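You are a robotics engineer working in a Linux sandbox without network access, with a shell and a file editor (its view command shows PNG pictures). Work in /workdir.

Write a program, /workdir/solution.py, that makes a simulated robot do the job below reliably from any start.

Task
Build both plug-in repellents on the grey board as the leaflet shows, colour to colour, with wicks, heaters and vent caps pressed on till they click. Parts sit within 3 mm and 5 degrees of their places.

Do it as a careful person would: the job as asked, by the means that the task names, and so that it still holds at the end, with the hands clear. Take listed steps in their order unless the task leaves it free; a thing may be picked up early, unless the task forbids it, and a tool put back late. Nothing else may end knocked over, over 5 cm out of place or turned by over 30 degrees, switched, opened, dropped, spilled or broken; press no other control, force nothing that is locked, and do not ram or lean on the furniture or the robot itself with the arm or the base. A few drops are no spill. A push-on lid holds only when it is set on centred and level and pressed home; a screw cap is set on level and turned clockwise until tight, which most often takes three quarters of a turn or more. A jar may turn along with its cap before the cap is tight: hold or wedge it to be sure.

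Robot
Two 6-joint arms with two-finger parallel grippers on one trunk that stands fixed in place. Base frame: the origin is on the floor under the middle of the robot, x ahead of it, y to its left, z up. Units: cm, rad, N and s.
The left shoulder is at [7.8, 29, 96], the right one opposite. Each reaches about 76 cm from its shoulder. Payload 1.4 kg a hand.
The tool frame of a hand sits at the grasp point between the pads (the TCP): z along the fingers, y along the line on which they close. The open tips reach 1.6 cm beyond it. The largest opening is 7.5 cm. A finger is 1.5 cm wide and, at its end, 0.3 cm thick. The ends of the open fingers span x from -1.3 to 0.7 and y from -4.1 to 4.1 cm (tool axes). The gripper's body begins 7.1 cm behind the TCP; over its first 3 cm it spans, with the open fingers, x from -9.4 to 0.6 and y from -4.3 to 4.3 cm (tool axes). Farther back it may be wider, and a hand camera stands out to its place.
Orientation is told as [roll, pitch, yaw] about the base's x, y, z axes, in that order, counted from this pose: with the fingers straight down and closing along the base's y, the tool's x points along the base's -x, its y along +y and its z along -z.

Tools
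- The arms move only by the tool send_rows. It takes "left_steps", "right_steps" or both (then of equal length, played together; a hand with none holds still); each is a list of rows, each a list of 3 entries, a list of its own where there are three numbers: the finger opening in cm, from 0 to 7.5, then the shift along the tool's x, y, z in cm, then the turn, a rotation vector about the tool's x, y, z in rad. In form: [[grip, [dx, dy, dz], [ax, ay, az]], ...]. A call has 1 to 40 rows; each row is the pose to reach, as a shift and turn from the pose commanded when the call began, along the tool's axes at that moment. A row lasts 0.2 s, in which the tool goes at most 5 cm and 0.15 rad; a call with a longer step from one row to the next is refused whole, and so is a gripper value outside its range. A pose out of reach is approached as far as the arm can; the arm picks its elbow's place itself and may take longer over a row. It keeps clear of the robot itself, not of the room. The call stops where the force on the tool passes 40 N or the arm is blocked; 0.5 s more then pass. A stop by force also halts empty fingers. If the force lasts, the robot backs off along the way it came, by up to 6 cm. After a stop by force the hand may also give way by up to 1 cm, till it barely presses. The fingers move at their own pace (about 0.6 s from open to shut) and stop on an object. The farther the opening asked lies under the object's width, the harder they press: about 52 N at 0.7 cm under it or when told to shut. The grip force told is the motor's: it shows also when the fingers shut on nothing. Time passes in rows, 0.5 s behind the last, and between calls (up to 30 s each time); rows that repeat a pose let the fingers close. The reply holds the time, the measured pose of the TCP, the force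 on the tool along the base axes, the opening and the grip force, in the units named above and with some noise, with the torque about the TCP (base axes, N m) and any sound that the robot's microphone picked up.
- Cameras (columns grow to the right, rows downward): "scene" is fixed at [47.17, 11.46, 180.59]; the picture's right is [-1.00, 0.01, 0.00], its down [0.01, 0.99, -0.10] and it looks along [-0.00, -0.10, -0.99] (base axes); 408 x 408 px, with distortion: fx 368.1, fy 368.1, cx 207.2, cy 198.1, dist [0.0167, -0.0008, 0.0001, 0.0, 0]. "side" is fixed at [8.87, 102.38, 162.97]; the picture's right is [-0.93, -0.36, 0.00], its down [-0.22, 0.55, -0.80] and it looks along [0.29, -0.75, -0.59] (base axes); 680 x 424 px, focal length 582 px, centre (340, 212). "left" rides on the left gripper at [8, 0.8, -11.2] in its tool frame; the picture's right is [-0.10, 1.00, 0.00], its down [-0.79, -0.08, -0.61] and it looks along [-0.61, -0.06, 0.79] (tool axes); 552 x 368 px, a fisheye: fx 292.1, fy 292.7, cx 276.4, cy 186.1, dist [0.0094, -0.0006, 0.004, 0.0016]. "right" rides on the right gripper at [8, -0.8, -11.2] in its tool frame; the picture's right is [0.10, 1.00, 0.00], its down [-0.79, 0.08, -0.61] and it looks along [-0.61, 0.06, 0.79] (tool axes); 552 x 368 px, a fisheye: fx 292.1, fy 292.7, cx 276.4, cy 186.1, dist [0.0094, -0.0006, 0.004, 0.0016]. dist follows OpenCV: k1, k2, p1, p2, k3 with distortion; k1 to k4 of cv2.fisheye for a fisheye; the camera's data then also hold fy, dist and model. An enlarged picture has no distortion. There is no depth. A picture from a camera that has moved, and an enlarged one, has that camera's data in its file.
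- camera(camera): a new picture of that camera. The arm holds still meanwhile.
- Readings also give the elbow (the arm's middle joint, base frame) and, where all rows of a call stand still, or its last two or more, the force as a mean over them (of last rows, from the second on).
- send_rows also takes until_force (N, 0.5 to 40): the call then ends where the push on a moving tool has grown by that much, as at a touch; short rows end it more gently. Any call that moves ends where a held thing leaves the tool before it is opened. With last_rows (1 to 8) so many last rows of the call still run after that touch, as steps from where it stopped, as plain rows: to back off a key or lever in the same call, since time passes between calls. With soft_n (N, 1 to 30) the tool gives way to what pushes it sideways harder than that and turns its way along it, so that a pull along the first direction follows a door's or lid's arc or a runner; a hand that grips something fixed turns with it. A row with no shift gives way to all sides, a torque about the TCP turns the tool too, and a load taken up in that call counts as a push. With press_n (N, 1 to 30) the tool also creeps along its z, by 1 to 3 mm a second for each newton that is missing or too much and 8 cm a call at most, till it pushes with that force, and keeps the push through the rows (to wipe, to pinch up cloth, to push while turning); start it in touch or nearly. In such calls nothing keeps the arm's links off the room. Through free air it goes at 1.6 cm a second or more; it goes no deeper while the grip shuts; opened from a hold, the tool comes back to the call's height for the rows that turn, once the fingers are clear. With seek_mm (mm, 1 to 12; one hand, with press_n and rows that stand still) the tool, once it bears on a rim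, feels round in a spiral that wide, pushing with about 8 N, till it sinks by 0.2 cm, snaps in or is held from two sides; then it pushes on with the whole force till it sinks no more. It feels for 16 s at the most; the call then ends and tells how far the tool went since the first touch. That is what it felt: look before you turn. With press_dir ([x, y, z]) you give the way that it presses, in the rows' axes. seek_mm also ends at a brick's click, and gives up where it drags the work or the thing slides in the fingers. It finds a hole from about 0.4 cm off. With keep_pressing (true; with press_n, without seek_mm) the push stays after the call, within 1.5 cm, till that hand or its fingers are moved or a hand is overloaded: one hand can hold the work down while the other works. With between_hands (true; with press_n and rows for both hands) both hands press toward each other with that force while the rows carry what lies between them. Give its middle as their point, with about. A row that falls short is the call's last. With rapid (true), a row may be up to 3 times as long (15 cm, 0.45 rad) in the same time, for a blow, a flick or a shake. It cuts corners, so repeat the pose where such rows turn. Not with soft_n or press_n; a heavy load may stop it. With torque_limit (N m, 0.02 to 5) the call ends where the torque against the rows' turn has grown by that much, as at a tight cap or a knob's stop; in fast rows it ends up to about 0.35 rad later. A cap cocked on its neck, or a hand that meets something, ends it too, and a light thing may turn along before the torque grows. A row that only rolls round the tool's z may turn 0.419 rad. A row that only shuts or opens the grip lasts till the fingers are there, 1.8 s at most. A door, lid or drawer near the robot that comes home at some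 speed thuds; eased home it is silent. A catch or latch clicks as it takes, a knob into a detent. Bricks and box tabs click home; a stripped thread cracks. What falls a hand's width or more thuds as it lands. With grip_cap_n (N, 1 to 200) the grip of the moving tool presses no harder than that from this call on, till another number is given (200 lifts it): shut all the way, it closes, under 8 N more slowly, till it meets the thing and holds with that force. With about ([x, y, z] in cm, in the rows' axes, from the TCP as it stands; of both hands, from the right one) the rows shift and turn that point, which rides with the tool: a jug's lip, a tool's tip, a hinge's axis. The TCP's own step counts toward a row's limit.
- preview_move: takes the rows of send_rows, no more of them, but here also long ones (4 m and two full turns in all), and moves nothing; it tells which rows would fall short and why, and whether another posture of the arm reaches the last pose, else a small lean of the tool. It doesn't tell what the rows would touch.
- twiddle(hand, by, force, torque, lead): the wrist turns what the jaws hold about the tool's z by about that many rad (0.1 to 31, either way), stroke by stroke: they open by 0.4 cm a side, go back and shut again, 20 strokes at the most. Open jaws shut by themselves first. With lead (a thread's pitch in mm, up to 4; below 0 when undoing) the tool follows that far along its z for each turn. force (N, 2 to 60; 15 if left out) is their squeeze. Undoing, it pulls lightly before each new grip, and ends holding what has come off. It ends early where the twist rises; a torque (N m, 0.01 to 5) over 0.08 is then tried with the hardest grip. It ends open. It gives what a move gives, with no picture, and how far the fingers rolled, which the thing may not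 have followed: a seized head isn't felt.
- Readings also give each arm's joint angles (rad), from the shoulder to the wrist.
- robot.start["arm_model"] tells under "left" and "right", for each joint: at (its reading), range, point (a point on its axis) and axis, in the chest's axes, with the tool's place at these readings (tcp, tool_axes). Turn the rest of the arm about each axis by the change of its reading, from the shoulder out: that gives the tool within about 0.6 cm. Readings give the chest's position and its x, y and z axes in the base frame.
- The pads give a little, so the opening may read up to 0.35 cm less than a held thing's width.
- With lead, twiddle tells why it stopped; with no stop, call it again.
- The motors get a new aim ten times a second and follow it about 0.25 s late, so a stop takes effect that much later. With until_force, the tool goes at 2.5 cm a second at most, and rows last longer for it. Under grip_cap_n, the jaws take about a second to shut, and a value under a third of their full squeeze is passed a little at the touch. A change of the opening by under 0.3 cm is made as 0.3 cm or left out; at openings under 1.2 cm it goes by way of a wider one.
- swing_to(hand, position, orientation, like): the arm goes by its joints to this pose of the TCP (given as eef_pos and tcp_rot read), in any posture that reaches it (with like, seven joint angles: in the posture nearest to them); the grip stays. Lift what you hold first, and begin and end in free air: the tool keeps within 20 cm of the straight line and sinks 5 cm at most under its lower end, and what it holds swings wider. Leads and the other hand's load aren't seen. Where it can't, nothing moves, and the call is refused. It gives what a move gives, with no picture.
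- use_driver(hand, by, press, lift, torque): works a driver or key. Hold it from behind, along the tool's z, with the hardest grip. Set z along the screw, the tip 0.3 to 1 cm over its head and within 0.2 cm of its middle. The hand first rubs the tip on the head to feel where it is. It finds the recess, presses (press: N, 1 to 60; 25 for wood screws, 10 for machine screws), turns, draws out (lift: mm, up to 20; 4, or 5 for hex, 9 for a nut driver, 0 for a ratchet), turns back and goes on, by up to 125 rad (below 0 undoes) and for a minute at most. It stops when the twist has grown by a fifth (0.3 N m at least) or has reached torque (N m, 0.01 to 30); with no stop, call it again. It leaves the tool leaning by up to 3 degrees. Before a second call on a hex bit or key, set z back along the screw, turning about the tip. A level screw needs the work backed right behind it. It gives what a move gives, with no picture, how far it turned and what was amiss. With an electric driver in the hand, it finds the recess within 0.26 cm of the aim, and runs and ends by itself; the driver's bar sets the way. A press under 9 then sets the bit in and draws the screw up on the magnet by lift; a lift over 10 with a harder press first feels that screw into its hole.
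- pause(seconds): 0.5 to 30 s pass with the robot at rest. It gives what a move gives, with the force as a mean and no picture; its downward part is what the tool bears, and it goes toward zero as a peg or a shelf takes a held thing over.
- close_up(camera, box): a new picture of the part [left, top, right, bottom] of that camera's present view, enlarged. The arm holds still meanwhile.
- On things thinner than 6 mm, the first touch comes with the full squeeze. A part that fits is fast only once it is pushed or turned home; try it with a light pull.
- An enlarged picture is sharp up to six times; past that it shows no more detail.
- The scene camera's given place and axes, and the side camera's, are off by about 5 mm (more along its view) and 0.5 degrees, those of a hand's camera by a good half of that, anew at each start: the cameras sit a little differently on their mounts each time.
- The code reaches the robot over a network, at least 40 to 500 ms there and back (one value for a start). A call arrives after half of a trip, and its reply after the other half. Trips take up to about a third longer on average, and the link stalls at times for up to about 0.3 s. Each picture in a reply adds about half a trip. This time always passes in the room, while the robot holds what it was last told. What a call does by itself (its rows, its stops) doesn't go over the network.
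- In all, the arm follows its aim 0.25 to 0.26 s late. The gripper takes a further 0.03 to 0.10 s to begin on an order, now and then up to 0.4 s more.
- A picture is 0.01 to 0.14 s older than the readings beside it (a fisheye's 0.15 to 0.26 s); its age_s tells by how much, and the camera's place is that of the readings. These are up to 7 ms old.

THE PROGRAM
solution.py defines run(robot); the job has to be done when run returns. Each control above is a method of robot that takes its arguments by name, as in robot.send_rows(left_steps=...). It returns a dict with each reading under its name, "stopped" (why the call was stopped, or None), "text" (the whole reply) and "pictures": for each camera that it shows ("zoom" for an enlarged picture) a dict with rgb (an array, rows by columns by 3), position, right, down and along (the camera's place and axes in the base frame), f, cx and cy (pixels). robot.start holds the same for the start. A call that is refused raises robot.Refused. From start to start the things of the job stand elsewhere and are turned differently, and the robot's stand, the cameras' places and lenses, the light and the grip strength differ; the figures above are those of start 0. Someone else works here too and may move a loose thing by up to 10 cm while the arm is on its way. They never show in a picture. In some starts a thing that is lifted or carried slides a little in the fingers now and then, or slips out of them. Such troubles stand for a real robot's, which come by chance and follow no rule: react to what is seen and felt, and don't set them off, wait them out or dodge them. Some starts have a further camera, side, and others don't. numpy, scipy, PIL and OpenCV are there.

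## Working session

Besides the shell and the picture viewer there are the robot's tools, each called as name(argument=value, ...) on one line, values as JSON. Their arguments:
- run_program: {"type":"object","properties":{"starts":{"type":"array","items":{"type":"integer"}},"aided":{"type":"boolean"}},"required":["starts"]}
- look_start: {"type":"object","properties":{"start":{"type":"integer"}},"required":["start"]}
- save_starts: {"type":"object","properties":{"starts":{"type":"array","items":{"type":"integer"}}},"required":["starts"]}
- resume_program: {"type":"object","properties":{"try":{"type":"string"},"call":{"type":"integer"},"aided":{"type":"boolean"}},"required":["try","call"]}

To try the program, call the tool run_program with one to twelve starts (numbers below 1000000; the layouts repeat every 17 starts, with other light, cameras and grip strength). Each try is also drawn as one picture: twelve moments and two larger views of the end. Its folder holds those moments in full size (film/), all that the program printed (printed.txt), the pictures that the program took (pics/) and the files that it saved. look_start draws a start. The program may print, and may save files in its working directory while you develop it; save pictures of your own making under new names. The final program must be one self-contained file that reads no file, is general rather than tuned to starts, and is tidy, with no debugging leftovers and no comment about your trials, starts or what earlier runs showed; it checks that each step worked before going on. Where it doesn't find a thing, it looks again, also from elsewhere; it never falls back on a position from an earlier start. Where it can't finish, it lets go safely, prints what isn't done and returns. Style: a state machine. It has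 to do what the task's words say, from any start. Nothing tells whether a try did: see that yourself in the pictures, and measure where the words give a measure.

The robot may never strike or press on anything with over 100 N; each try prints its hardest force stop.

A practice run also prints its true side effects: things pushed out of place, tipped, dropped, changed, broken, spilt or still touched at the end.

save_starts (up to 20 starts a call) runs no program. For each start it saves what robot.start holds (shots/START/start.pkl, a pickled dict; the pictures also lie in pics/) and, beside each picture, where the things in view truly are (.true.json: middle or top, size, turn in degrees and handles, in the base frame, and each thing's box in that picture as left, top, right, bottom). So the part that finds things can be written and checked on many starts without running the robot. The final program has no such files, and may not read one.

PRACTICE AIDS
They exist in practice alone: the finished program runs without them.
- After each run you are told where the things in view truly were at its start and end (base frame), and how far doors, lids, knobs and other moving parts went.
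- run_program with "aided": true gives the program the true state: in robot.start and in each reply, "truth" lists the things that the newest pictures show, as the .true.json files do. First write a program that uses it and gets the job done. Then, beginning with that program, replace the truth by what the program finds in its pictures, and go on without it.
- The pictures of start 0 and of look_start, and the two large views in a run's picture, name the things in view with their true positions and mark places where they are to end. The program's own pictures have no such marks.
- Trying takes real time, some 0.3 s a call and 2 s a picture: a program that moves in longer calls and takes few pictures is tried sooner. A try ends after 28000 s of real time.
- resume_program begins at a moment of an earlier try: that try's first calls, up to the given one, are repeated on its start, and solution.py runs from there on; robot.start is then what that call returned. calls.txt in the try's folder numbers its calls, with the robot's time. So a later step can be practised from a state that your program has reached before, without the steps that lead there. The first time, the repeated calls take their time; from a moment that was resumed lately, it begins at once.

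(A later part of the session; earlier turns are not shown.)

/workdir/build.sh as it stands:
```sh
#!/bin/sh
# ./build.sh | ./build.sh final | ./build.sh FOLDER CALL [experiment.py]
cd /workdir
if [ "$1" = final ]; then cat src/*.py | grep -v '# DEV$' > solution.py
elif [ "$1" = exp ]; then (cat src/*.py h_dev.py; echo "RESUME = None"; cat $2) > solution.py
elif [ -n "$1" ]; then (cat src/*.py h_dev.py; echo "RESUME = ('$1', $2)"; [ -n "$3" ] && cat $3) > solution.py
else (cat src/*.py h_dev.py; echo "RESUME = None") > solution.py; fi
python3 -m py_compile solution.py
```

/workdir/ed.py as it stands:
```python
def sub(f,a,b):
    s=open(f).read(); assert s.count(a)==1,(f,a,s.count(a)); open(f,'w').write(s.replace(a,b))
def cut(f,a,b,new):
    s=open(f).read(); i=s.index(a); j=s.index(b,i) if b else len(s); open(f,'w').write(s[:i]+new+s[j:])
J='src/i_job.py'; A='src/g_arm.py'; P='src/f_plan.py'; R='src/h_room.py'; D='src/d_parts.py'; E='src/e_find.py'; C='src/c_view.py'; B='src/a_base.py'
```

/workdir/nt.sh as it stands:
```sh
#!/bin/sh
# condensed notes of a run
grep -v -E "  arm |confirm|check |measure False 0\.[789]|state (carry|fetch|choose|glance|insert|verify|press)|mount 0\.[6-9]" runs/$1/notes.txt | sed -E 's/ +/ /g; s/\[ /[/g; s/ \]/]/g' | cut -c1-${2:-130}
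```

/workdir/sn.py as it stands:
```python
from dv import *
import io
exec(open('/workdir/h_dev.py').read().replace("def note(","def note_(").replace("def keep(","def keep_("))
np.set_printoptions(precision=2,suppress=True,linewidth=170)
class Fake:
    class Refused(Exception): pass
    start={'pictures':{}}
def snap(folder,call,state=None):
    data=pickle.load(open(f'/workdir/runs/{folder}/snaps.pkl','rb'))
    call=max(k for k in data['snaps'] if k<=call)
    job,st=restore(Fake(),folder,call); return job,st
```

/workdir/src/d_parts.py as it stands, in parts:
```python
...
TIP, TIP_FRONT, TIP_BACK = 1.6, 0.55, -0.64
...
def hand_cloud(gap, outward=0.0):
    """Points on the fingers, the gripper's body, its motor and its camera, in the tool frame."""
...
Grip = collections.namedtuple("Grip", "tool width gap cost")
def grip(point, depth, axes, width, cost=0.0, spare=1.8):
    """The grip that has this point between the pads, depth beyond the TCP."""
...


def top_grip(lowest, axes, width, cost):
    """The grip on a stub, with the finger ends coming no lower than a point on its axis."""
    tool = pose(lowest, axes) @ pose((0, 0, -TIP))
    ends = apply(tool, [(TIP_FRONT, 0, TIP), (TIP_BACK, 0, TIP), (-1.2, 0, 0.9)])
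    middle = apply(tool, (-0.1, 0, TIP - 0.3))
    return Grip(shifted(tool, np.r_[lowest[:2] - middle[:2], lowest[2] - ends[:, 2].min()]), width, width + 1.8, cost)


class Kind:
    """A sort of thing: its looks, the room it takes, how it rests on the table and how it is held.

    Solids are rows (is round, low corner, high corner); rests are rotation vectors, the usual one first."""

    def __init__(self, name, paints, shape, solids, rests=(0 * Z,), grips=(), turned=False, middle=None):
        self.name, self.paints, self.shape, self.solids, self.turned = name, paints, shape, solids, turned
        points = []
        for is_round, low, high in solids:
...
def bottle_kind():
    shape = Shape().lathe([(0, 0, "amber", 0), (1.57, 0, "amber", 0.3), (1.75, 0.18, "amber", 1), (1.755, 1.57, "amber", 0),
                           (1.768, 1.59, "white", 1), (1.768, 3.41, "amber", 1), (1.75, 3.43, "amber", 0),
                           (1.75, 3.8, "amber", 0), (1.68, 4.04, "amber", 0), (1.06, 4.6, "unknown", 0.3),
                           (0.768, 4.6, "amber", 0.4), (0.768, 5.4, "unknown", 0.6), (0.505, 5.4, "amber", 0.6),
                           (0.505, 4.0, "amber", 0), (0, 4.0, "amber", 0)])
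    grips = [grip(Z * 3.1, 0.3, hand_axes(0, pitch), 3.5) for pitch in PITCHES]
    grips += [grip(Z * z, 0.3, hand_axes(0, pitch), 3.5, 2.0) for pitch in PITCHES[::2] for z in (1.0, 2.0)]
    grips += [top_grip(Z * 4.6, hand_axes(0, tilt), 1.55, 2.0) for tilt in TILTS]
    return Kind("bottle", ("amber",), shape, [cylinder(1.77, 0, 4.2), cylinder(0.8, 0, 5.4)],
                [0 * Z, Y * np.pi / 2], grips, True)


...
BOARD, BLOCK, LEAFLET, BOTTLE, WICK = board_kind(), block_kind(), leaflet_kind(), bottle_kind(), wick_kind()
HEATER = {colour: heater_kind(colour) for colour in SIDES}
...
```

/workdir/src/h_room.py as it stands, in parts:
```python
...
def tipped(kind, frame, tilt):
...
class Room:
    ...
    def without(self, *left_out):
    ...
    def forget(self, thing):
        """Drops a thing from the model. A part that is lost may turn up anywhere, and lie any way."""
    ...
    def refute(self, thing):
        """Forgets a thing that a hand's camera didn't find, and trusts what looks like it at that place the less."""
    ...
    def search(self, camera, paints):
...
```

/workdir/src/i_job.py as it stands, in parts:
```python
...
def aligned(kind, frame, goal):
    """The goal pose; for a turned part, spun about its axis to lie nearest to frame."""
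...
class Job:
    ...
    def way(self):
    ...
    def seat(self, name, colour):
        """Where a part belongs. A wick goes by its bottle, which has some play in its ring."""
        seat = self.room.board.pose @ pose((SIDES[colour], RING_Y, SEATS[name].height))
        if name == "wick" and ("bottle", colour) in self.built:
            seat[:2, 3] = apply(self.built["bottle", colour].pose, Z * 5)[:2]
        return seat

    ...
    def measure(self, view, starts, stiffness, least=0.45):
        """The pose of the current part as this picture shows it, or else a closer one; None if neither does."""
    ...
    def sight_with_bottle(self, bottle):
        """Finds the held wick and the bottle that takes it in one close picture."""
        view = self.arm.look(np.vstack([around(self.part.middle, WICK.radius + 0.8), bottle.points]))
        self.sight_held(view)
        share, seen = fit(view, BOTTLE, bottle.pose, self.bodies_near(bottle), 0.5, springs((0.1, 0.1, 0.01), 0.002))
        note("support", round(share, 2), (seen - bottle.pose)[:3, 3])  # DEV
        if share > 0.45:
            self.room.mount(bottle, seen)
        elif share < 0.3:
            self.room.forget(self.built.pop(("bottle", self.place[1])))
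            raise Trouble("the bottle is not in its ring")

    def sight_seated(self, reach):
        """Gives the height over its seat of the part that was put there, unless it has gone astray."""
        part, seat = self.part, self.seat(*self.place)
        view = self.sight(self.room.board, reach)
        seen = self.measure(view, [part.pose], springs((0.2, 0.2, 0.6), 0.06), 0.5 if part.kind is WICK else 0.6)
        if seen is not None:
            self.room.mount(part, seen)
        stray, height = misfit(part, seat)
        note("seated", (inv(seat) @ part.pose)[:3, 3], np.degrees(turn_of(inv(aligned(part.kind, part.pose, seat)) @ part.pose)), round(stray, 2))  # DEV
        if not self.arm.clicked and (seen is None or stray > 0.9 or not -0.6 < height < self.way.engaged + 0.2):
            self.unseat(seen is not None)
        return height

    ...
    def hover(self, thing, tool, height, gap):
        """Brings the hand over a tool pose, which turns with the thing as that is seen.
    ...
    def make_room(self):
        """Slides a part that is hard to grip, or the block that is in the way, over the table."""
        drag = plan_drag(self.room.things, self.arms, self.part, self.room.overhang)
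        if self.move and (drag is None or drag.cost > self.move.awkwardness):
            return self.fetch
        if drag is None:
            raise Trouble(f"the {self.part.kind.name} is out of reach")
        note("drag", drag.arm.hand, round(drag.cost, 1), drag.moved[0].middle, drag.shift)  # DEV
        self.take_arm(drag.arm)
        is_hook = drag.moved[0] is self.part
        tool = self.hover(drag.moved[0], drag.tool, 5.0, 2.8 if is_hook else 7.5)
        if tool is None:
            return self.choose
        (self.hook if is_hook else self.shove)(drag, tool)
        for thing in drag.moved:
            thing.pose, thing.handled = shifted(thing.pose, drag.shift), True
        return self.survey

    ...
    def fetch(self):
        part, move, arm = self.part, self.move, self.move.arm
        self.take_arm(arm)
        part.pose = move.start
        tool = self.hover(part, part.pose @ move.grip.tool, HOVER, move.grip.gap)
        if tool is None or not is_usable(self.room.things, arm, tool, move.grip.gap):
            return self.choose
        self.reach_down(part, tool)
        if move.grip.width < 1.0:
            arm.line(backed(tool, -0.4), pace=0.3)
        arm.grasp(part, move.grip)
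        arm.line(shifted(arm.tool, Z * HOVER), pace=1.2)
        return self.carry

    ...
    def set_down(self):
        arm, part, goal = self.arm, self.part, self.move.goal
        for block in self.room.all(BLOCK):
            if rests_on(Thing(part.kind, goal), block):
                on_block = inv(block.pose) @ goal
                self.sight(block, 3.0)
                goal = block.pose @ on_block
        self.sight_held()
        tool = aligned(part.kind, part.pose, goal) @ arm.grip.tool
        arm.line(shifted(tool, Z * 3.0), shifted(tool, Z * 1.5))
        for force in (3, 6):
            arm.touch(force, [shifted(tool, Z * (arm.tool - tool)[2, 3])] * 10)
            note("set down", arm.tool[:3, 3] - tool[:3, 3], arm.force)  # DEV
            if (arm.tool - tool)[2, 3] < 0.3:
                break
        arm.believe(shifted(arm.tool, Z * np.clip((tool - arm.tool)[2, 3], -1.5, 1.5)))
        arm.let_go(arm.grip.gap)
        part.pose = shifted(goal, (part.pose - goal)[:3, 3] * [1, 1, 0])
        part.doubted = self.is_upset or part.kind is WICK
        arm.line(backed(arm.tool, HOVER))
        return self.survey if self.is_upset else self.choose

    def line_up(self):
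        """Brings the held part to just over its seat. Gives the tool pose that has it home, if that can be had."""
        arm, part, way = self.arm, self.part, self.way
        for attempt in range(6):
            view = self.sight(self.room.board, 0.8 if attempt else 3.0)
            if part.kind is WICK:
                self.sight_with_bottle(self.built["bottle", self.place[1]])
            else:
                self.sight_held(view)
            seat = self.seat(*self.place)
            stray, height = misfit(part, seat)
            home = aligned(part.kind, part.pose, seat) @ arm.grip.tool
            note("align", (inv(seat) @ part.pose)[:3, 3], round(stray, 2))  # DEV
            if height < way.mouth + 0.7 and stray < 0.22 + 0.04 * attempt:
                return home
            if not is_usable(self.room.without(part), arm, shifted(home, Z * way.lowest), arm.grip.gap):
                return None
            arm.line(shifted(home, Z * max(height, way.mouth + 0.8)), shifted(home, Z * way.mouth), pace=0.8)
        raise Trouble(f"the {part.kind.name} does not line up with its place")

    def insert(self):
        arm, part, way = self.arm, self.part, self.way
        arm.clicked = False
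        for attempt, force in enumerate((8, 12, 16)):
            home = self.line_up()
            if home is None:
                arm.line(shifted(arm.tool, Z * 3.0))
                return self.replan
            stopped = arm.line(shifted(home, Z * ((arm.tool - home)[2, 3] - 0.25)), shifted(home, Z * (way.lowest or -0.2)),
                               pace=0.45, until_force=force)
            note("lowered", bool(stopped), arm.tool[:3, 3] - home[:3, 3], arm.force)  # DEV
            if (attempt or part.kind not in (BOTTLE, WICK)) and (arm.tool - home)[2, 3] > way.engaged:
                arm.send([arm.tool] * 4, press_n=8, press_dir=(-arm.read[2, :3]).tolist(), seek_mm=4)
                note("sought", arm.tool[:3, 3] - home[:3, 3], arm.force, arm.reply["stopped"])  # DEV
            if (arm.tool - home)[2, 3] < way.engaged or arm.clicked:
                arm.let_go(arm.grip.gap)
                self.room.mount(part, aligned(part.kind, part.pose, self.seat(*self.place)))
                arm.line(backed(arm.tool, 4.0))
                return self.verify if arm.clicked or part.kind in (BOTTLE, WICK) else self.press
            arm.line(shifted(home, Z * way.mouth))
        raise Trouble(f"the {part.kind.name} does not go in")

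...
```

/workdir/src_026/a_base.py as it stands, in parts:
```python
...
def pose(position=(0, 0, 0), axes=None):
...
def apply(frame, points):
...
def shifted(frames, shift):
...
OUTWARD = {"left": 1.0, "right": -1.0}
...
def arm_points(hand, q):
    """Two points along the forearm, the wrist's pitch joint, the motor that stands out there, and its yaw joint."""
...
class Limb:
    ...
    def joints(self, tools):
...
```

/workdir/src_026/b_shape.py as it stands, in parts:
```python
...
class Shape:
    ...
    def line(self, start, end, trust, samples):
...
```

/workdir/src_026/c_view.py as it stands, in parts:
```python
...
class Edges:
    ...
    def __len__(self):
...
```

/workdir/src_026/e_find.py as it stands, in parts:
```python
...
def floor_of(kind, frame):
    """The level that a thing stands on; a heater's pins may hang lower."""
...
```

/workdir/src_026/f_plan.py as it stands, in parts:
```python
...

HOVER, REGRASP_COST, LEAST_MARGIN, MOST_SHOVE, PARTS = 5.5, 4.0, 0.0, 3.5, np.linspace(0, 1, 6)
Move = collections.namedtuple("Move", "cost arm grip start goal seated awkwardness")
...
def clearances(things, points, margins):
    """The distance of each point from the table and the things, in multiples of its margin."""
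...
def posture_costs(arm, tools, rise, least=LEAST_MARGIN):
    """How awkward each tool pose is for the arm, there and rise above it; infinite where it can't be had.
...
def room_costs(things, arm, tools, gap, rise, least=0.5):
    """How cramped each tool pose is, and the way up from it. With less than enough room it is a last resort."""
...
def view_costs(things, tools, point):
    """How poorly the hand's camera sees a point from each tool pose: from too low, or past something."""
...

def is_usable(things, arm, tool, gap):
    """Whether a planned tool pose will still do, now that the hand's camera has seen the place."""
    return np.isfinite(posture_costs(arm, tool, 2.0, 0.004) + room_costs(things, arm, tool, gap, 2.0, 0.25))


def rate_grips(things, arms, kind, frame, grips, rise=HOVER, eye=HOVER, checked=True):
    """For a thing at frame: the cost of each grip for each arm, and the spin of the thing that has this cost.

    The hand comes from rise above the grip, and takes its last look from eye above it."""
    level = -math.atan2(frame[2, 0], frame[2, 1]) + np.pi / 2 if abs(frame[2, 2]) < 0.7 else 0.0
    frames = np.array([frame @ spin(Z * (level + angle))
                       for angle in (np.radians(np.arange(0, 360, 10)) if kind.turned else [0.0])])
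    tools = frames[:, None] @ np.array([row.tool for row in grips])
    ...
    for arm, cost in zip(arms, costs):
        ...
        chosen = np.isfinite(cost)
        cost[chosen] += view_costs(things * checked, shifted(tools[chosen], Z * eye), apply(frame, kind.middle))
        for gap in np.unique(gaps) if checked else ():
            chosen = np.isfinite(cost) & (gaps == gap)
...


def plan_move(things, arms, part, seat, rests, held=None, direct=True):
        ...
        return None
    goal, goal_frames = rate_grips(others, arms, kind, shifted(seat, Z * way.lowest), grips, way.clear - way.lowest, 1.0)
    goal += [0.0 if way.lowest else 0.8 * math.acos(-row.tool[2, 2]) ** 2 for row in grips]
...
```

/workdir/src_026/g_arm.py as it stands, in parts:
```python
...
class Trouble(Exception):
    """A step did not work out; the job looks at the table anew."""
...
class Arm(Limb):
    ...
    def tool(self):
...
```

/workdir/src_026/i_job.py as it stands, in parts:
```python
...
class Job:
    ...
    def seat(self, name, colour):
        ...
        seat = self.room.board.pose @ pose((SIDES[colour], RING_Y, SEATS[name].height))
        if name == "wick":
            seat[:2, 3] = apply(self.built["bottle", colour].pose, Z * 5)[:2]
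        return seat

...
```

View /workdir/m.png

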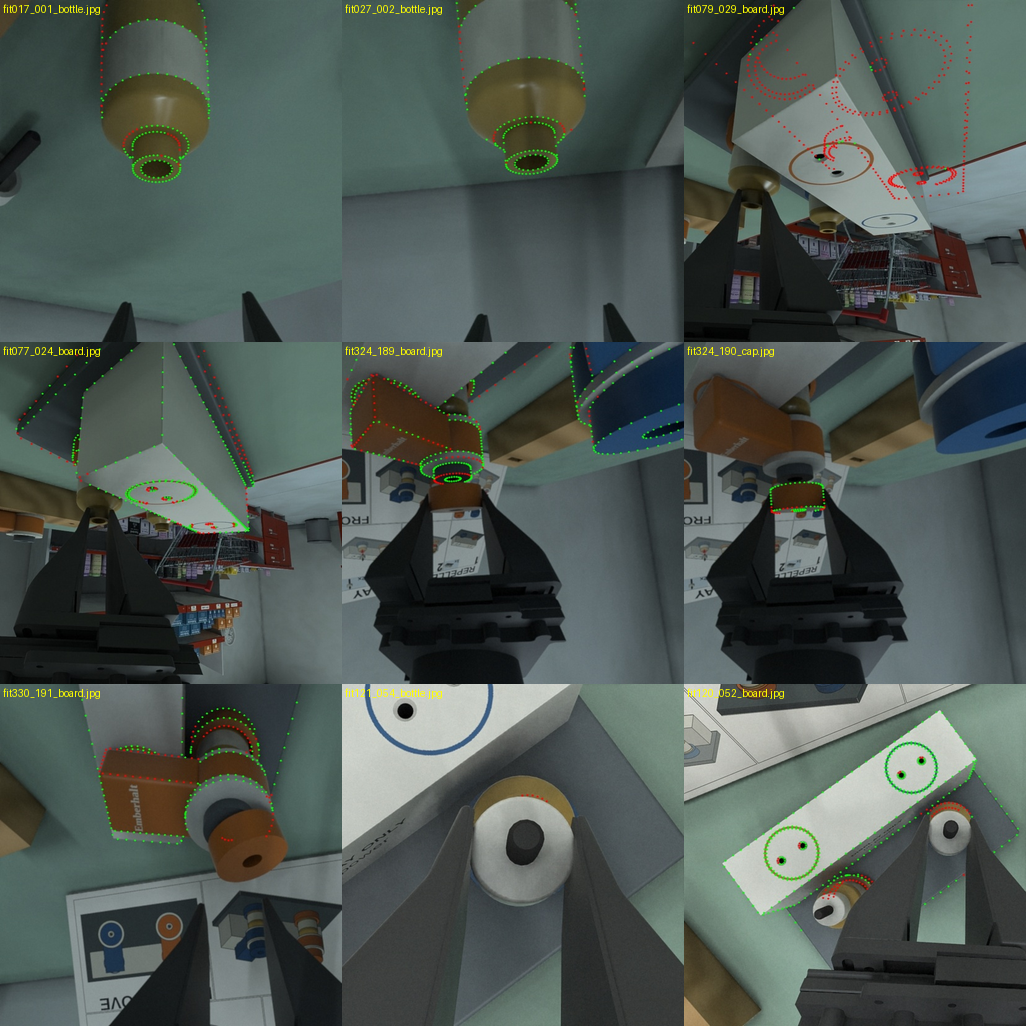

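```bash
cd /workdir && grep -h "mount " runs/027_start181/notes.txt | sed -E 's/ +/ /g' | head -8; cat > q1.py <<'EOF'
import re,glob,numpy as np
for f in sorted(glob.glob('runs/02[2-7]_*/notes.txt')):
    L=open(f).read().split('\n'); kind=None
    for i,l in enumerate(L):
        m=re.search(r"choose \('(\w+)'",l)
        if m: kind=m.group(1)
        if ' sought ' in l:
            s=lambda x: re.sub(r' +',' ',x.split('] ',1)[1])
            nxt=[x for x in L[i+1:i+14] if re.search('seated|TROUBLE|align|HEARD',x)]
            print(f[5:17],kind,s(L[i-1])[14:36],'|',s(l)[7:28],'|',s(nxt[0])[:40] if nxt else '')
EOF
python3 q1.py | tail -50
```

```text
[16 40s 108] mount 0.96 [-0.19 -0.29 0.13]
[53 129s 449] mount 0.9 [-0.27 0.02 0.97]
023_start28/ bottle 0.37 0.04 1.22] [ 0.3  | [ 0.46 0.33 -0.11] [- | seated [ 0.03 -0.14 0.01] [ 0.69 -1.63 0
025_start115 bottle -0.04 -0.05 0.95] [-1. | [-0.02 -0.15 0.02] [- | seated [-0.01 -0.04 0.14] [-0.05 -0.63 -
025_start115 heater  1.45 -0.45 1.78] [ 0. | [ 1.11 -0.78 1.32] [- | align [ 0.39 -0.19 2.14] 0.45
025_start115 heater [ 1.46 -0.59 1.45] [-1 | [ 1.53 -0.74 1.47] [- | align [ 0.1 -0.66 1.59] 0.87
025_start115 heater  0.99 -0.54 1.52] [-1. | [ 0.51 -0.65 1.37] [- | TROUBLE the heater does not go in
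025_start115 cap  0.02 -0.05 1.1 ] [-1. | [0.05 0.12 0.1 ] [-1. | seated [-0.09 -0.01 0.23] [-0.35 -0.05 0
025_start115 cap 0.05 0.01 0.94] [-2.6  | [-0.2 -0.28 0.23] [-0 | seated [ 0.07 -0.01 0.23] [ 0.13 0.08 -0
025_start129 cap 0.1 0.34 0.86] [-2.4 0 | [0.07 0.22 0.54] [-0. | align [-0.1 -0.07 0.62] 0.13
025_start70/ bottle -0.07 0.03 1.02] [-1.3 | [-0.09 0. 0.93] [-2.3 | align [ 0.15 -0.04 1.04] 0.16
025_start80/ cap  0.06 -0.04 0.85] [-1. | [ 0.01 -0.05 -0.14] [ | seated [-0.09 0.02 0.1 ] [-0.44 -0.08 -0
025_start93/ cap -0.04 0.12 0.83] [-1.7 | [-0.01 0.24 0.01] [-0 | seated [-0.02 -0. 0.07] [-0.07 -0.08 0. 
025_start93/ cap  0.39 -0.09 0.8 ] [-0. | [ 0.3 -0.15 0.52] [-1 | align [0.02 0.03 0.55] 0.09
025_start96/ bottle 0.5 0.84 1.14] [-0.7 0 | [0.72 1.08 0.69] [-0. | align [-0.34 -0.24 1.28] 0.42
025_start96/ bottle 0.07 0.04 0.99] [-1.3  | [0.09 0.22 0.8 ] [-2. | align [ 0.17 -0.21 1.25] 0.27
027_start179 cap 0.06 0.06 0.73] [-2. - | [0.1 0.41 0.16] [-0.4 | seated [0.04 0.03 0.02] [ 0.38 -0.06 -0.
027_start180 heater -0.3 -0.02 1.35] [-1.6 | [-0.17 -0.22 -0.51] [ | seated [ 0.01 -0. -0.01] [ 2.01 1.58 -0.
027_start180 cap 0.18 0.05 0.7 ] [-0.6  | [0.08 0.1 0.57] [-0.8 | align [-0.16 0.01 0.74] 0.16
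027_start181 bottle [0.45 0.7 1.01] [-0.3  | [0.69 0.73 0.85] [-1. | align [ 0.23 -0.18 1.17] 0.75
027_start181 heater 0.22 0.26 1.74] [-1.7  | [0.12 0.2 1.35] [-1.0 | align [-0.26 1.09 1.59] 1.24
027_start181 cap [ 0.63 -0.34 0.62] [-2 | [1.25 0.26 0.19] [-0. | seated [0. 0. 0.] [0. 0. 0.] 0.0
027_start183 cap -0.03 0.02 0.77] [-0.9 | [-0.15 -0.36 0.04] [- | seated [0.05 0.03 0.13] [-0.03 0.08 0. ]
```

```bash
cd /workdir && R=runs/027_start181; grep -E "stopped" $R/log.txt | cut -c1-330 | head; grep -E "^\[(7[4-9]|8[0-6]|17[3-9]) " $R/log.txt | cut -c1-200; ./nt.sh 027_start181 160 | sed -n '125,145p'
```

```text
[81 188.3] r n3 g0.0 [-2.02  0.05 -2.9 ] [-0.  0.  0.] {} -> [53.07  8.72 82.93] q[ 0.63  1.27  0.    0.47  0.87  1.26 -0.41] F[ 0.7  0.1 -2.6] gap 1.4 27.4 {'stopped': 'stopped in row 3 (right hand): the force on the tool passed its limit at 40 N (the readings are from after the stop); the commanded pose is now the measured one
[83 193.2] r n3 g0.0 [-2.    0.11 -2.9 ] [-0.  0.  0.] {} -> [53.43  8.85 83.83] q[ 0.63  1.26  0.    0.45  0.88  1.25 -0.41] F[-2.9 -2.1 -3.4] gap 1.4 27.1 {'stopped': 'stopped in row 3 (right hand): the force on the tool passed its limit at 40 N (the readings are from after the stop); the commanded pose is now the measured one
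[107 253.7] l n6 g0.0 [ 1.05 -0.25  1.93] [ 0.   -0.01 -0.  ] {'until_force': 8} -> [53.68  9.45 82.02] q[ 0.42  0.84  0.    1.28  0.58  1.6  -0.01] F[-0.9  0.4 -0.4] gap 1.39 30.1 {'stopped': "stopped in row 6 (left hand): the force on the tool changed by as much as was asked; the commanded pose now lies on the row's line, as f
[239 572.2] r n7 g0.0 [ 1.36 -0.03  2.49] [-0.   -0.01 -0.  ] {'until_force': 8} -> [49.87  8.58 85.49] q[0.73 1.01 0.   0.87 0.71 1.67 0.29] F[-1.7 -2.4 -0.8] gap 3.55 26.2 {'stopped': "stopped in row 6 (right hand): the force on the tool changed by as much as was asked; the commanded pose now lies on the row's line, as far alo
[301 738.6] l n5 g0.0 [0.5  0.11 1.77] [ 0.    0.01 -0.  ] {'until_force': 8} -> [49.04 19.43 85.44] q[0.25 0.73 0.   1.32 0.91 1.6  0.  ] F[-3.  -0.5  0.6] gap 4.11 26.2 {'stopped': "stopped in row 5 (left hand): the force on the tool changed by as much as was asked; the commanded pose now lies on the row's line, as far along a
[74 162.7] r n5 g0.0 [1.49 0.04 1.33] [-0.    0.01  0.  ] {'until_force': 12} -> [53.4   9.79 84.07] q[ 0.61  0.98  0.    1.15  0.22  1.12 -0.38] F[-0.3 -1.4  7.1] gap 1.39 25.5 {}
[75 179.8] r n4 g0.0 [-0. -0. -0.] [-0. -0.  0.] {'press_n': 8, 'press_dir': [0.78, -0.02, 0.63], 'seek_mm': 4} -> [53.61  9.79 83.96] q[ 0.6   0.97  0.    1.19  0.15  1.11 -0.38] F[-1.11 -1.15  8.19]
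[76 181.1] r n2 g0.0 [-0.24  0.33 -1.25] [-0.    0.07  0.03] {} -> [52.73  8.52 83.81] q[ 0.6   0.96  0.    1.15  0.3   1.15 -0.38] F[-1.3 -1.1  2.7] gap 1.38 26.3 {}
[78 184.5] r n4 g0.0 [-1.3  -0.02  0.3 ] [0.01 0.19 0.01] {} -> [54.99 10.65 86.83] q[ 0.64  1.24  0.    0.43  0.8   1.26 -0.41] F[ 1.6 -0.9 11.8] gap 1.4 27.0 {}
[80 186.7] r n1 g0.0 [ 0. -0.  0.] [ 0.  0. -0.] {} -> [53.18  9.09 84.17] q[ 0.64  1.27  0.    0.44  0.89  1.27 -0.41] F[-0.9  -1.44 -0.35] gap 1.4 27.1 {}
[81 188.3] r n3 g0.0 [-2.02  0.05 -2.9 ] [-0.  0.  0.] {} -> [53.07  8.72 82.93] q[ 0.63  1.27  0.    0.47  0.87  1.26 -0.41] F[ 0.7  0.1 -2.6] gap 1.4 27.4 {'stopped': 'stopped in row 3 (right hand):
[82 191.3] r n1 g0.0 [ 0.  0. -0.] [0. 0. 0.] {} -> [53.22  8.77 83.29] q[ 0.63  1.26  0.    0.47  0.87  1.26 -0.41] F[2.28 0.9  1.01] gap 1.4 27.7 {'stops so far': '1, the hardest at 40 N'}
[83 193.2] r n3 g0.0 [-2.    0.11 -2.9 ] [-0.  0.  0.] {} -> [53.43  8.85 83.83] q[ 0.63  1.26  0.    0.45  0.88  1.25 -0.41] F[-2.9 -2.1 -3.4] gap 1.4 27.1 {'stopped': 'stopped in row 3 (right hand):
[84 196.4] r n1 g0.0 [ 0. -0.  0.] [ 0.  0. -0.] {} -> [53.46  8.91 84.61] q[ 0.63  1.23  0.    0.51  0.84  1.25 -0.41] F[ 2.46  1.58 -0.51] gap 1.4 27.7 {'stops so far': '2, the hardest at 40 N'}
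[85 197.9] r n3 g0.0 [-2.09  0.09 -2.83] [-0. -0. -0.] {} -> [54.29  9.6  87.  ] q[ 0.63  1.24  0.    0.42  0.87  1.25 -0.42] F[-17.7 -14.   -4.7] gap 1.4 26.9 {'right hand out of reach, approached as
[86 204.1] r n14 g0.0 [ 20.92  20.88 -16.54] [-0.6   0.06 -0.86] {} -> [24.16 -6.64 86.28] q[ 0.73  0.15  0.    2.16  0.76  0.99 -1.45] F[ 0.1  0.1 -1.4] gap 1.4 27.4 {'stops so far': '2, the hardest 
[173 416.9] l n5 g0.0 [-4.09  1.86 -3.17] [-0. -0. -0.] {} -> [74.85 23.46 80.66] q[ 0.04  1.35  0.    0.59  0.32  1.16 -0.75] F[2.4 0.4 0.4] gap 0.59 33.7 {'stops so far': '2, the hardest at 40 N'}
[174 421.9] l n20 g0.0 [-19.21 -49.72  -5.49] [ 1.07 -0.32  0.67] {} -> [ 41.53 -18.39  81.97] q[ 0.78  1.18  0.    0.78  0.74  0.76 -1.2 ] F[-1.5  1.9 -0.5] gap 0.59 33.3 {'stops so far': '2, the har
[176 425.8] l n6 g0.0 [ 4.12 -0.74  3.76] [ 0.   -0.21  0.  ] {} -> [ 41.9  -18.82  77.44] q[ 0.74  1.29  0.    0.85  0.48  0.55 -1.16] F[-5.8  4.2 20.2] gap 0.59 33.7 {'stops so far': '2, the hardest
[177 428.7] l n10 g0.0 [-0.07 -0.4   0.01] [ 0.01 -0.01  0.02] {'press_n': 3, 'press_dir': [0.88, -0.16, 0.46]} -> [ 41.55 -18.63  77.87] q[ 0.74  1.25  0.    0.9   0.47  0.54 -1.2 ] F[-0.32 -0.48  4.
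[178 431.6] l n10 g0.0 [-0.01 -0.    0.03] [ 0.    0.   -0.02] {'press_n': 6, 'press_dir': [0.87, -0.19, 0.45]} -> [ 41.54 -18.71  77.79] q[ 0.74  1.26  0.    0.89  0.48  0.54 -1.19] F[-0.22  0.17  6.
[179 433.7] l n1 g1.7 [ 0. -0.  0.] [0. 0. 0.] {} -> [ 41.61 -18.81  77.97] q[ 0.74  1.26  0.    0.88  0.48  0.54 -1.19] F[-0.67  0.31  0.08] gap 1.68 0.0 {'stops so far': '2, the hardest at 40 N'}
[166 369s 1751] choose ('wick', 'orange') [77.81 21.87 75.15] [34.6] ('left', 0.7, False)
[166 369s 1751] state make_room
[168 408s 1869] sight wick False 0.69 [0.05 -0.37 0.22] [-0.36 -0.34 0.29] [-0.98 0.17 0.01]
[170 412s 1882] down None [-0.06 -0.02 -0.01] [-3.9 0.7 1.6]
[172 415s 1893] gripped 0.59 33.4 [0.08 -0.03 0.2]
[174 422s 1928] state set_down
[175 422s 1932] measure True 0.28
[175 422s 1932] measure True 0.48
[175 422s 1933] measure True 0.42
[175 422s 1933] measure True 0.16
[175 422s 1933] measure True 0.28
[175 422s 1933] held [-0.17 0.01 -0.29] [-0.2 11.73 0.06]
[177 429s 1967] set down [0.02 0.02 3.06] [-0.32 -0.48 4.88]
[178 432s 1983] set down [0.01 -0.06 2.98] [-0.22 0.17 6.62]
[180 435s 1999] choose ('wick', 'orange') [39.5 -20.55 75.15] [6.3] ('right', 0.7, True)
[183 450s 2049] sight wick True 0.87 [-0.17 -0.23 -0.86] [-11.76 6.56 -1.83] [-0.97 0.01 0.23]
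[183 450s 2050] choose ('wick', 'orange') [39.5 -20.55 75.05] [6.6] ('right', 0.7, True)
[185 456s 2072] sight wick False 0.91 [0.04 0.03 -0.03] [0.03 -0.03 -0.03] [-0.97 0.17 0.2]
[187 460s 2082] down None [-0.07 0. -0.07] [-0.9 0.4 0.8]
[189 463s 2095] gripped 0.6 31.8 [-0.27 0.12 0.39]
[192 471s 2152] sight board False 0.9 [0.24 0.03 0.34] [1.04 -0.36 -0.07] [0.01 -0.01 1.]
```

```bash
cd /workdir && cat src/a_base.py | sed -n '60,196p'
```

```text
    out[..., :3, :3] = twist @ out[..., :3, :3]
    return out


def shifted(frames, shift):
    return twisted(frames, shift, np.eye(3))


def difference(one, other):
    return np.r_[(one - other)[:3, 3], turn_of(one @ inv(other))]


def angle_between(one, other):
    return np.linalg.norm(turn_of(one @ inv(other)))


def distance_between(one, other):
    return np.linalg.norm(one[:3, 3] - other[:3, 3])


def best_of(rows):
    """The row that has the highest first entry."""
    return max(rows, key=lambda row: row[0])


def between(start, end, part):
    return twisted(start, part * (end - start)[:3, 3], turn(part * turn_of(end @ inv(start))))


def hand_axes(heading, tilt):
    """Tool axes with the fingers leaning from straight down towards the heading, away from the camera."""
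    return turn(Z * heading) @ turn(-Y * tilt) @ np.diag([-1.0, 1.0, -1.0])


# ---------------------------------------------------------------- arm kinematics

BASE = {"left": np.array([6.0, 30.0, 96.0]), "right": np.array([6.0, -30.0, 96.0])}
OUTWARD = {"left": 1.0, "right": -1.0}
SHOULDER, UPPER, FORE, FORE_BEND, WRIST = 2.0, 26.4, 25.224, 0.2402, 7.38
WRIST_IN_TOOL = np.array([-4.39, 0.0, -16.65])
LOW = np.array([-2.58, -1.535, 0.24, -1.535, -1.535, -2.059])
HIGH = np.array([2.58, 2.059, 3.054, 1.535, 1.535, 2.059])
STIFFNESS = np.array([200.0, 350.0, 230.0, 15.0, 15.0, 9.0])


def forward(hand, q):
    """Tool poses for one or many rows of joint angles: heading, shoulder, elbow, wrist pitch, wrist yaw, roll."""
    rows = np.atleast_2d(q)
    pitch = rows[:, 1:4].sum(1)
    axes = (Rotation.from_euler("ZYX", np.c_[rows[:, 0], pitch, rows[:, 4]])
            * Rotation.from_rotvec(rows[:, 5:] * Z)).as_matrix()
    tools = np.tile(np.eye(4), (len(rows), 1, 1))
    tools[:, :3, :3], tools[:, :3, 3] = axes, arm_points(hand, rows)[:, -1] - axes @ WRIST_IN_TOOL
    return tools.reshape(*np.shape(q)[:-1], 4, 4)


def arm_points(hand, q):
    """Two points along the forearm, the wrist's pitch joint, the motor that stands out there, and its yaw joint."""
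    pitch = q[..., 1:4].sum(-1)
    angles = np.stack([q[..., 1], q[..., 1] + q[..., 2] - FORE_BEND, pitch, pitch - np.pi / 2], -1)
    lengths = np.array([[UPPER] * 5, FORE * np.array([0.4, 0.7, 1, 1, 1]), [0, 0, 0, WRIST, WRIST], [0, 0, 0, 5.8, 0]])
    reach, rise = SHOULDER + np.sin(angles) @ lengths, np.cos(angles) @ lengths
    return BASE[hand] + np.stack([reach * np.cos(q[..., :1]), reach * np.sin(q[..., :1]), rise], -1)


def bend_to(reach, rise):
    """The shoulder and elbow angles that put the wrist's pitch joint there."""
    bend = np.arccos(np.clip((reach ** 2 + rise ** 2 - UPPER ** 2 - FORE ** 2) / (2 * UPPER * FORE), -1, 1))
    return np.arctan2(reach, rise) - np.arctan2(FORE * np.sin(bend), UPPER + FORE * np.cos(bend)), bend + FORE_BEND


def inverse(hand, tools, offsets=0.0):
    """Joint angles, less their offsets, for one or many tool poses, and how far (rad) they stay from their limits."""
    axes = tools[..., :3, :3]
    wrist = tools[..., :3, 3] + axes @ WRIST_IN_TOOL - BASE[hand]
    heading = np.arctan2(wrist[..., 1], wrist[..., 0])
    cos, sin = np.cos(heading), np.sin(heading)
    ahead = cos[..., None] * axes[..., 0, :] + sin[..., None] * axes[..., 1, :]
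    aside = -sin[..., None] * axes[..., 0, :] + cos[..., None] * axes[..., 1, :]
    pitch = np.mod(np.arctan2(ahead[..., 2], axes[..., 2, 2]) + 0.8, 2 * np.pi) - 0.8
    yaw = -np.arcsin(np.clip(aside[..., 2], -1, 1))
    roll = np.arctan2(aside[..., 0], aside[..., 1])
    reach = np.hypot(wrist[..., 0], wrist[..., 1]) - SHOULDER - WRIST * np.sin(pitch)
    rise = wrist[..., 2] - WRIST * np.cos(pitch)
    shoulder, elbow = bend_to(reach, rise)
    q = np.stack([heading, shoulder, elbow, pitch - shoulder - elbow, yaw, roll], -1) - offsets
    room = np.minimum(q - LOW, HIGH - q)
    room[..., 2] = np.minimum((UPPER + FORE - np.hypot(reach, rise)) / 10.0, HIGH[2] - elbow)
    room[..., 4] -= 0.15
    return q, room.min(-1)


def yielding(hand, tool, point, force):
    """The step, in the tool's frame, by which a force (N) at a point of the tool bends the soft joints."""
    q = inverse(hand, tool)[0]
    here, local = forward(hand, q), apply(inv(tool), point)
    slopes = (placed(forward(hand, q + 1e-4 * np.eye(6)), local[None])[:, 0] - apply(here, local)) / 1e-2
    return inv(here) @ forward(hand, q + slopes @ force / STIFFNESS)


def tool_pose(reply, hand):
    axes = Rotation.from_euler("xyz", reply[hand + "_tcp_rot"]).as_matrix() @ np.diag([-1.0, 1.0, -1.0])
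    return pose(reply[hand + "_eef_pos"], axes)


class Limb:
    """An arm's kinematics in the frame of the room's model.

    Its readings are off that frame by offsets of the wrist's joints, and then by a shift and a twist."""

    def __init__(self, hand):
        self.hand, self.offsets, self.shift, self.twist = hand, np.zeros(6), np.zeros(3), np.eye(3)
        self.sightings, self.mishaps = [], []

    def bent(self, tools, offsets):
        q = inverse(self.hand, tools)[0]
        return forward(self.hand, q + offsets) @ np.linalg.solve(forward(self.hand, q), tools)

    def as_read(self, tools):
        return self.bent(twisted(tools, -self.shift, self.twist.T), -self.offsets)

    def as_true(self, reads):
        return twisted(self.bent(reads, self.offsets), self.shift, self.twist)

    def joints(self, tools):
        return inverse(self.hand, twisted(tools, -self.shift, self.twist.T), self.offsets)

    def learn(self, read, tool):
        """Fits the offsets to the last sighting in each posture so far; shift and twist take up the rest of this one."""
        q, spread = inverse(self.hand, read)[0], np.array([0.3, 0.3, 0.3, 0.012, 0.012, 0.03])
        slopes = [difference(moved, forward(self.hand, q)) / 1e-4 for moved in forward(self.hand, q + 1e-4 * np.eye(6)[3:])]
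        self.sightings = [row for row in self.sightings if np.abs(row[0] - q).max() > 0.25]
        self.sightings.append((q, np.r_[slopes, np.eye(6)[:3], [difference(tool, read)]] / spread))
        system = np.hstack([np.eye(7, 6) / [0.035, 0.03, 0.035, 0.8, 0.8, 0.3]] + [rows for _, rows in self.sightings])
        self.offsets[3:] = np.linalg.lstsq(system[:6].T, system[6], rcond=None)[0][:3]
        rest = difference(tool, self.bent(read, self.offsets))
        self.shift, self.twist = rest[:3], turn(rest[3:])
```

```bash
cd /workdir && cat > q2.py <<'EOF'
from sn import *
for call in (79,81,83,86,180):
    job,st=snap('027_start181',call); arm=job.arm
    cloud=hand_cloud(round(arm.opening,1),OUTWARD[arm.hand]); pts=apply(arm.tool,cloud)
    d=clearances([t for t in job.room.things if t is not job.part],pts,1.0)
    i=d.argsort()[:3]
    print(call,st,arm.hand,arm.tool[:3,3],arm.joints(arm.tool),'min',d[i],cloud[i].round(1).tolist())
    l=arm_points(arm.hand,arm.joints(arm.tool)[0]); print('   links',l.round(0).tolist(),clearances(job.room.things,l,1.0).round(1))
EOF
python3 q2.py; grep -E "^\[(78|85) " runs/027_start181/log.txt | cut -c150-600
```

```text
79 recover right [56.3  10.73 85.81] (array([ 0.64,  1.22,  0.47,  0.75, -0.31, -0.41]), np.float64(0.033516281465147554)) min [10.15 10.17 10.26] [[0.6, 1.0, 1.6], [0.6, 0.7, 1.6], [0.6, -0.7, 1.6]]
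   links [[36.0, -8.0, 106.0], [42.0, -4.0, 107.0], [48.0, 1.0, 108.0], [55.0, 6.0, 106.0], [51.0, 4.0, 102.0]] [32.2 31.6 30.5 29.2 23.1]
81 recover right [53.91  8.42 81.86] (array([ 0.63,  1.28,  0.46,  0.88, -0.31, -0.41]), np.float64(0.03186512432268884)) min [0.83 1.04 1.05] [[0.6, 1.1, 1.0], [0.6, 1.2, 0.3], [0.6, 1.0, 1.6]]
   links [[36.0, -8.0, 104.0], [42.0, -4.0, 105.0], [48.0, 1.0, 106.0], [55.0, 6.0, 102.0], [51.0, 3.0, 99.0]] [30.4 31.  30.  22.  21.2]
83 recover right [54.28  8.57 82.72] (array([ 0.63,  1.27,  0.45,  0.88, -0.32, -0.41]), np.float64(0.02862170499653587)) min [1.62 1.68 1.79] [[0.6, 1.0, 1.6], [0.6, 1.1, 1.0], [0.6, 0.7, 1.6]]
   links [[36.0, -8.0, 105.0], [42.0, -4.0, 106.0], [48.0, 1.0, 106.0], [55.0, 6.0, 103.0], [51.0, 3.0, 100.0]] [30.8 31.  29.9 22.3 21.4]
86 set_down right [25.03 -6.85 85.74] (array([ 0.73,  0.15,  2.16,  0.76, -0.58, -1.45]), np.float64(0.6110762356373594)) min [7.26 8.55 9.43] [[-5.8, 2.8, -4.2], [-6.9, 3.2, -5.4], [-7.3, 4.3, -6.4]]
   links [[17.0, -20.0, 117.0], [22.0, -16.0, 114.0], [27.0, -11.0, 110.0], [32.0, -7.0, 103.0], [27.0, -11.0, 103.0]] [19.3 36.7 36.  29.  28.6]
180 fetch left [ 40.68 -16.66  81.04] (array([-0.74,  1.13,  0.95,  0.56,  1.04,  1.18]), np.float64(0.32089415254508113)) min [2.95 3.12 3.19] [[0.6, -4.3, -9.6], [10.5, -0.1, -12.4], [7.4, -0.3, -12.0]]
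   links [[32.0, 6.0, 104.0], [38.0, 1.0, 102.0], [43.0, -4.0, 100.0], [50.0, -10.0, 97.0], [46.0, -6.0, 94.0]] [30.4 28.4 26.4 13.2 16.2]
p 1.4 27.0 {}
p 1.4 26.9 {'right hand out of reach, approached as far as the arm can': 'row 3 (row 3: the arm is stretched; short by 1.2 cm and 0.0 rad)', 'stops so far': '2, the hardest at 40 N'}
```

```bash
cd /workdir && cat > e42.py <<'EOF'
from ed import *
cut(D, 'def top_grip(', 'class Kind:', '''def top_grip(lowest, axes, width, cost):
    """The grip on a stub: the low ends of the pads lie about its axis, and come down as far as a point on that."""
    pad = np.array([(x, 0, TIP - back) for back in np.linspace(0, 0.8, 9)
                    for x in np.linspace(TIP_BACK - 0.82 * back, TIP_FRONT, 12)]) @ axes.T
    low = pad[:, 2].min()
    return Grip(pose(lowest - [*pad[pad[:, 2] < low + 0.7, :2].mean(0), low], axes), width, width + 1.8, cost)


''')
sub(D, "top_grip(Z * 4.6,", "top_grip(Z * 4.5,")
sub(P, '''def is_usable(things, arm, tool, gap):
    """Whether a planned tool pose will still do, now that the hand's camera has seen the place."""
    return np.isfinite(posture_costs(arm, tool, 2.0, 0.004) + room_costs(things, arm, tool, gap, 2.0, 0.25))
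''', '''def is_usable(things, arm, tool, gap, planned):
    """Whether a tool pose will do in place of the planned one, now that the hand's camera has seen the place."""
    cost, before = posture_costs(arm, np.array([tool, planned]), 2.0, 0.004)
    return cost < before + 6 and room_costs(things, arm, tool, gap, 2.0, 0.25) < np.inf
''')
sub(J, '''        tool = self.hover(part, part.pose @ move.grip.tool, HOVER, move.grip.gap)
        if tool is None or not is_usable(self.room.things, arm, tool, move.grip.gap):
''', '''        planned = part.pose @ move.grip.tool
        tool = self.hover(part, planned, HOVER, move.grip.gap)
        if tool is None or not is_usable(self.room.things, arm, tool, move.grip.gap, planned):
''')
sub(J, '''            if not is_usable(self.room.without(part), arm, shifted(home, Z * way.lowest), arm.grip.gap):
                return None
''', '''            tool, planned = shifted(np.array([home, self.move.goal @ self.move.grip.tool]), Z * way.lowest)
            if not is_usable(self.room.without(part), arm, tool, arm.grip.gap, planned):
                return None
''')
sub(J, '''        tool = aligned(part.kind, part.pose, goal) @ arm.grip.tool
        arm.line(shifted(tool, Z * 3.0)''', '''        tool, planned = aligned(part.kind, part.pose, goal) @ arm.grip.tool, goal @ self.move.grip.tool
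        if not is_usable(self.room.without(part), arm, tool, arm.grip.gap, planned):
            tool = shifted(arm.tool, Z * (floor_of(part.kind, goal) - floor_of(part.kind, part.pose)))
        arm.line(shifted(tool, Z * 3.0)''')
sub(J, '''        elif share < 0.3:
            self.room.forget(self.built.pop(("bottle", self.place[1])))
            raise Trouble("the bottle is not in its ring")
''', '')
sub(J, '''        if name == "wick" and ("bottle", colour) in self.built:
''', '''        if name == "wick":
''')
sub(J, '''            if (arm.tool - home)[2, 3] < way.engaged or arm.clicked:
''', '''            off = (arm.tool - home)[:3, 3]
            if arm.clicked or (off[2] < way.engaged and np.linalg.norm(off[:2]) < 0.5 + way.engaged / 2):
''')
sub(J, '''        seen = self.measure(view, [part.pose], springs''', '''        cocked = [tipped(part.kind, shifted(part.pose, 1.2 * side + 0.5 * Z), 0.3 * np.cross(Z, side)) for side in (X, Y, -X, -Y)]
        seen = self.measure(view, [part.pose, *cocked], springs''')
sub(J, '''        if drag is None:
            raise''', '''        if drag is None:
            if self.part.doubted:
                self.room.refute(self.part)
            raise''')
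sub(P, "def rate_grips(things, arms, kind, frame, grips, rise=HOVER, eye=HOVER, checked=True):", "def rate_grips(things, arms, kind, frame, grips, rise=HOVER, at_seat=False, checked=True):")
sub(P, "    The hand comes from rise above the grip, and takes its last look from eye above it.", "    The hand comes from rise above the grip. At a seat its last look is from just above, and counts the more.")
sub(P, '''        cost[chosen] += view_costs(things * checked, shifted(tools[chosen], Z * eye), apply(frame, kind.middle))
''', '''        eyes = shifted(tools[chosen], Z * (1.0 if at_seat else HOVER))
        cost[chosen] += (1 + at_seat) * view_costs(things * checked, eyes, apply(frame, kind.middle))
''')
sub(P, "way.clear - way.lowest, 1.0)", "way.clear - way.lowest, True)")
sub(P, "= 5.5, 4.0, 0.0", "= 5.5, 3.5, 0.0")
EOF
python3 e42.py && ./build.sh && cat > q3.py <<'EOF'
import re,glob,numpy as np,collections
S=collections.defaultdict(list)
for f in sorted(glob.glob('runs/02[2-7]_*/notes.txt')):
    kind=None
    for l in open(f):
        m=re.search(r"choose \('(\w+)'",l)
        if m: kind=m.group(1)
        m=re.search(r"lowered \w+ \[([^\]]*)\]",l)
        if m:
            v=np.array(m.group(1).split(),float)
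            if v[2]<dict(bottle=.65,wick=2,heater=1.2,cap=.5)[kind]: S[kind].append(np.hypot(*v[:2]))
for k,v in S.items(): print(k,len(v),np.sort(v)[-6:].round(2))
EOF
python3 q3.py; python3 - <<'EOF'
import sys; sys.path.insert(0,'/workdir')
from dv import *
print([ (round(float(np.degrees(np.arccos(-g.tool[2,2])))),) for g in BOTTLE.grips if g.width<2].__len__(), len([g for g in HEATER['blue'].grips if g.width==3.0]))
EOF
```

```text
bottle 38 [0.16 0.16 0.17 0.19 0.35 0.4 ]
wick 36 [0.16 0.16 0.16 0.18 0.18 0.19]
heater 29 [0.15 0.18 0.19 0.21 0.24 0.24]
cap 21 [0.11 0.12 0.13 0.15 0.15 0.16]
16 480
```

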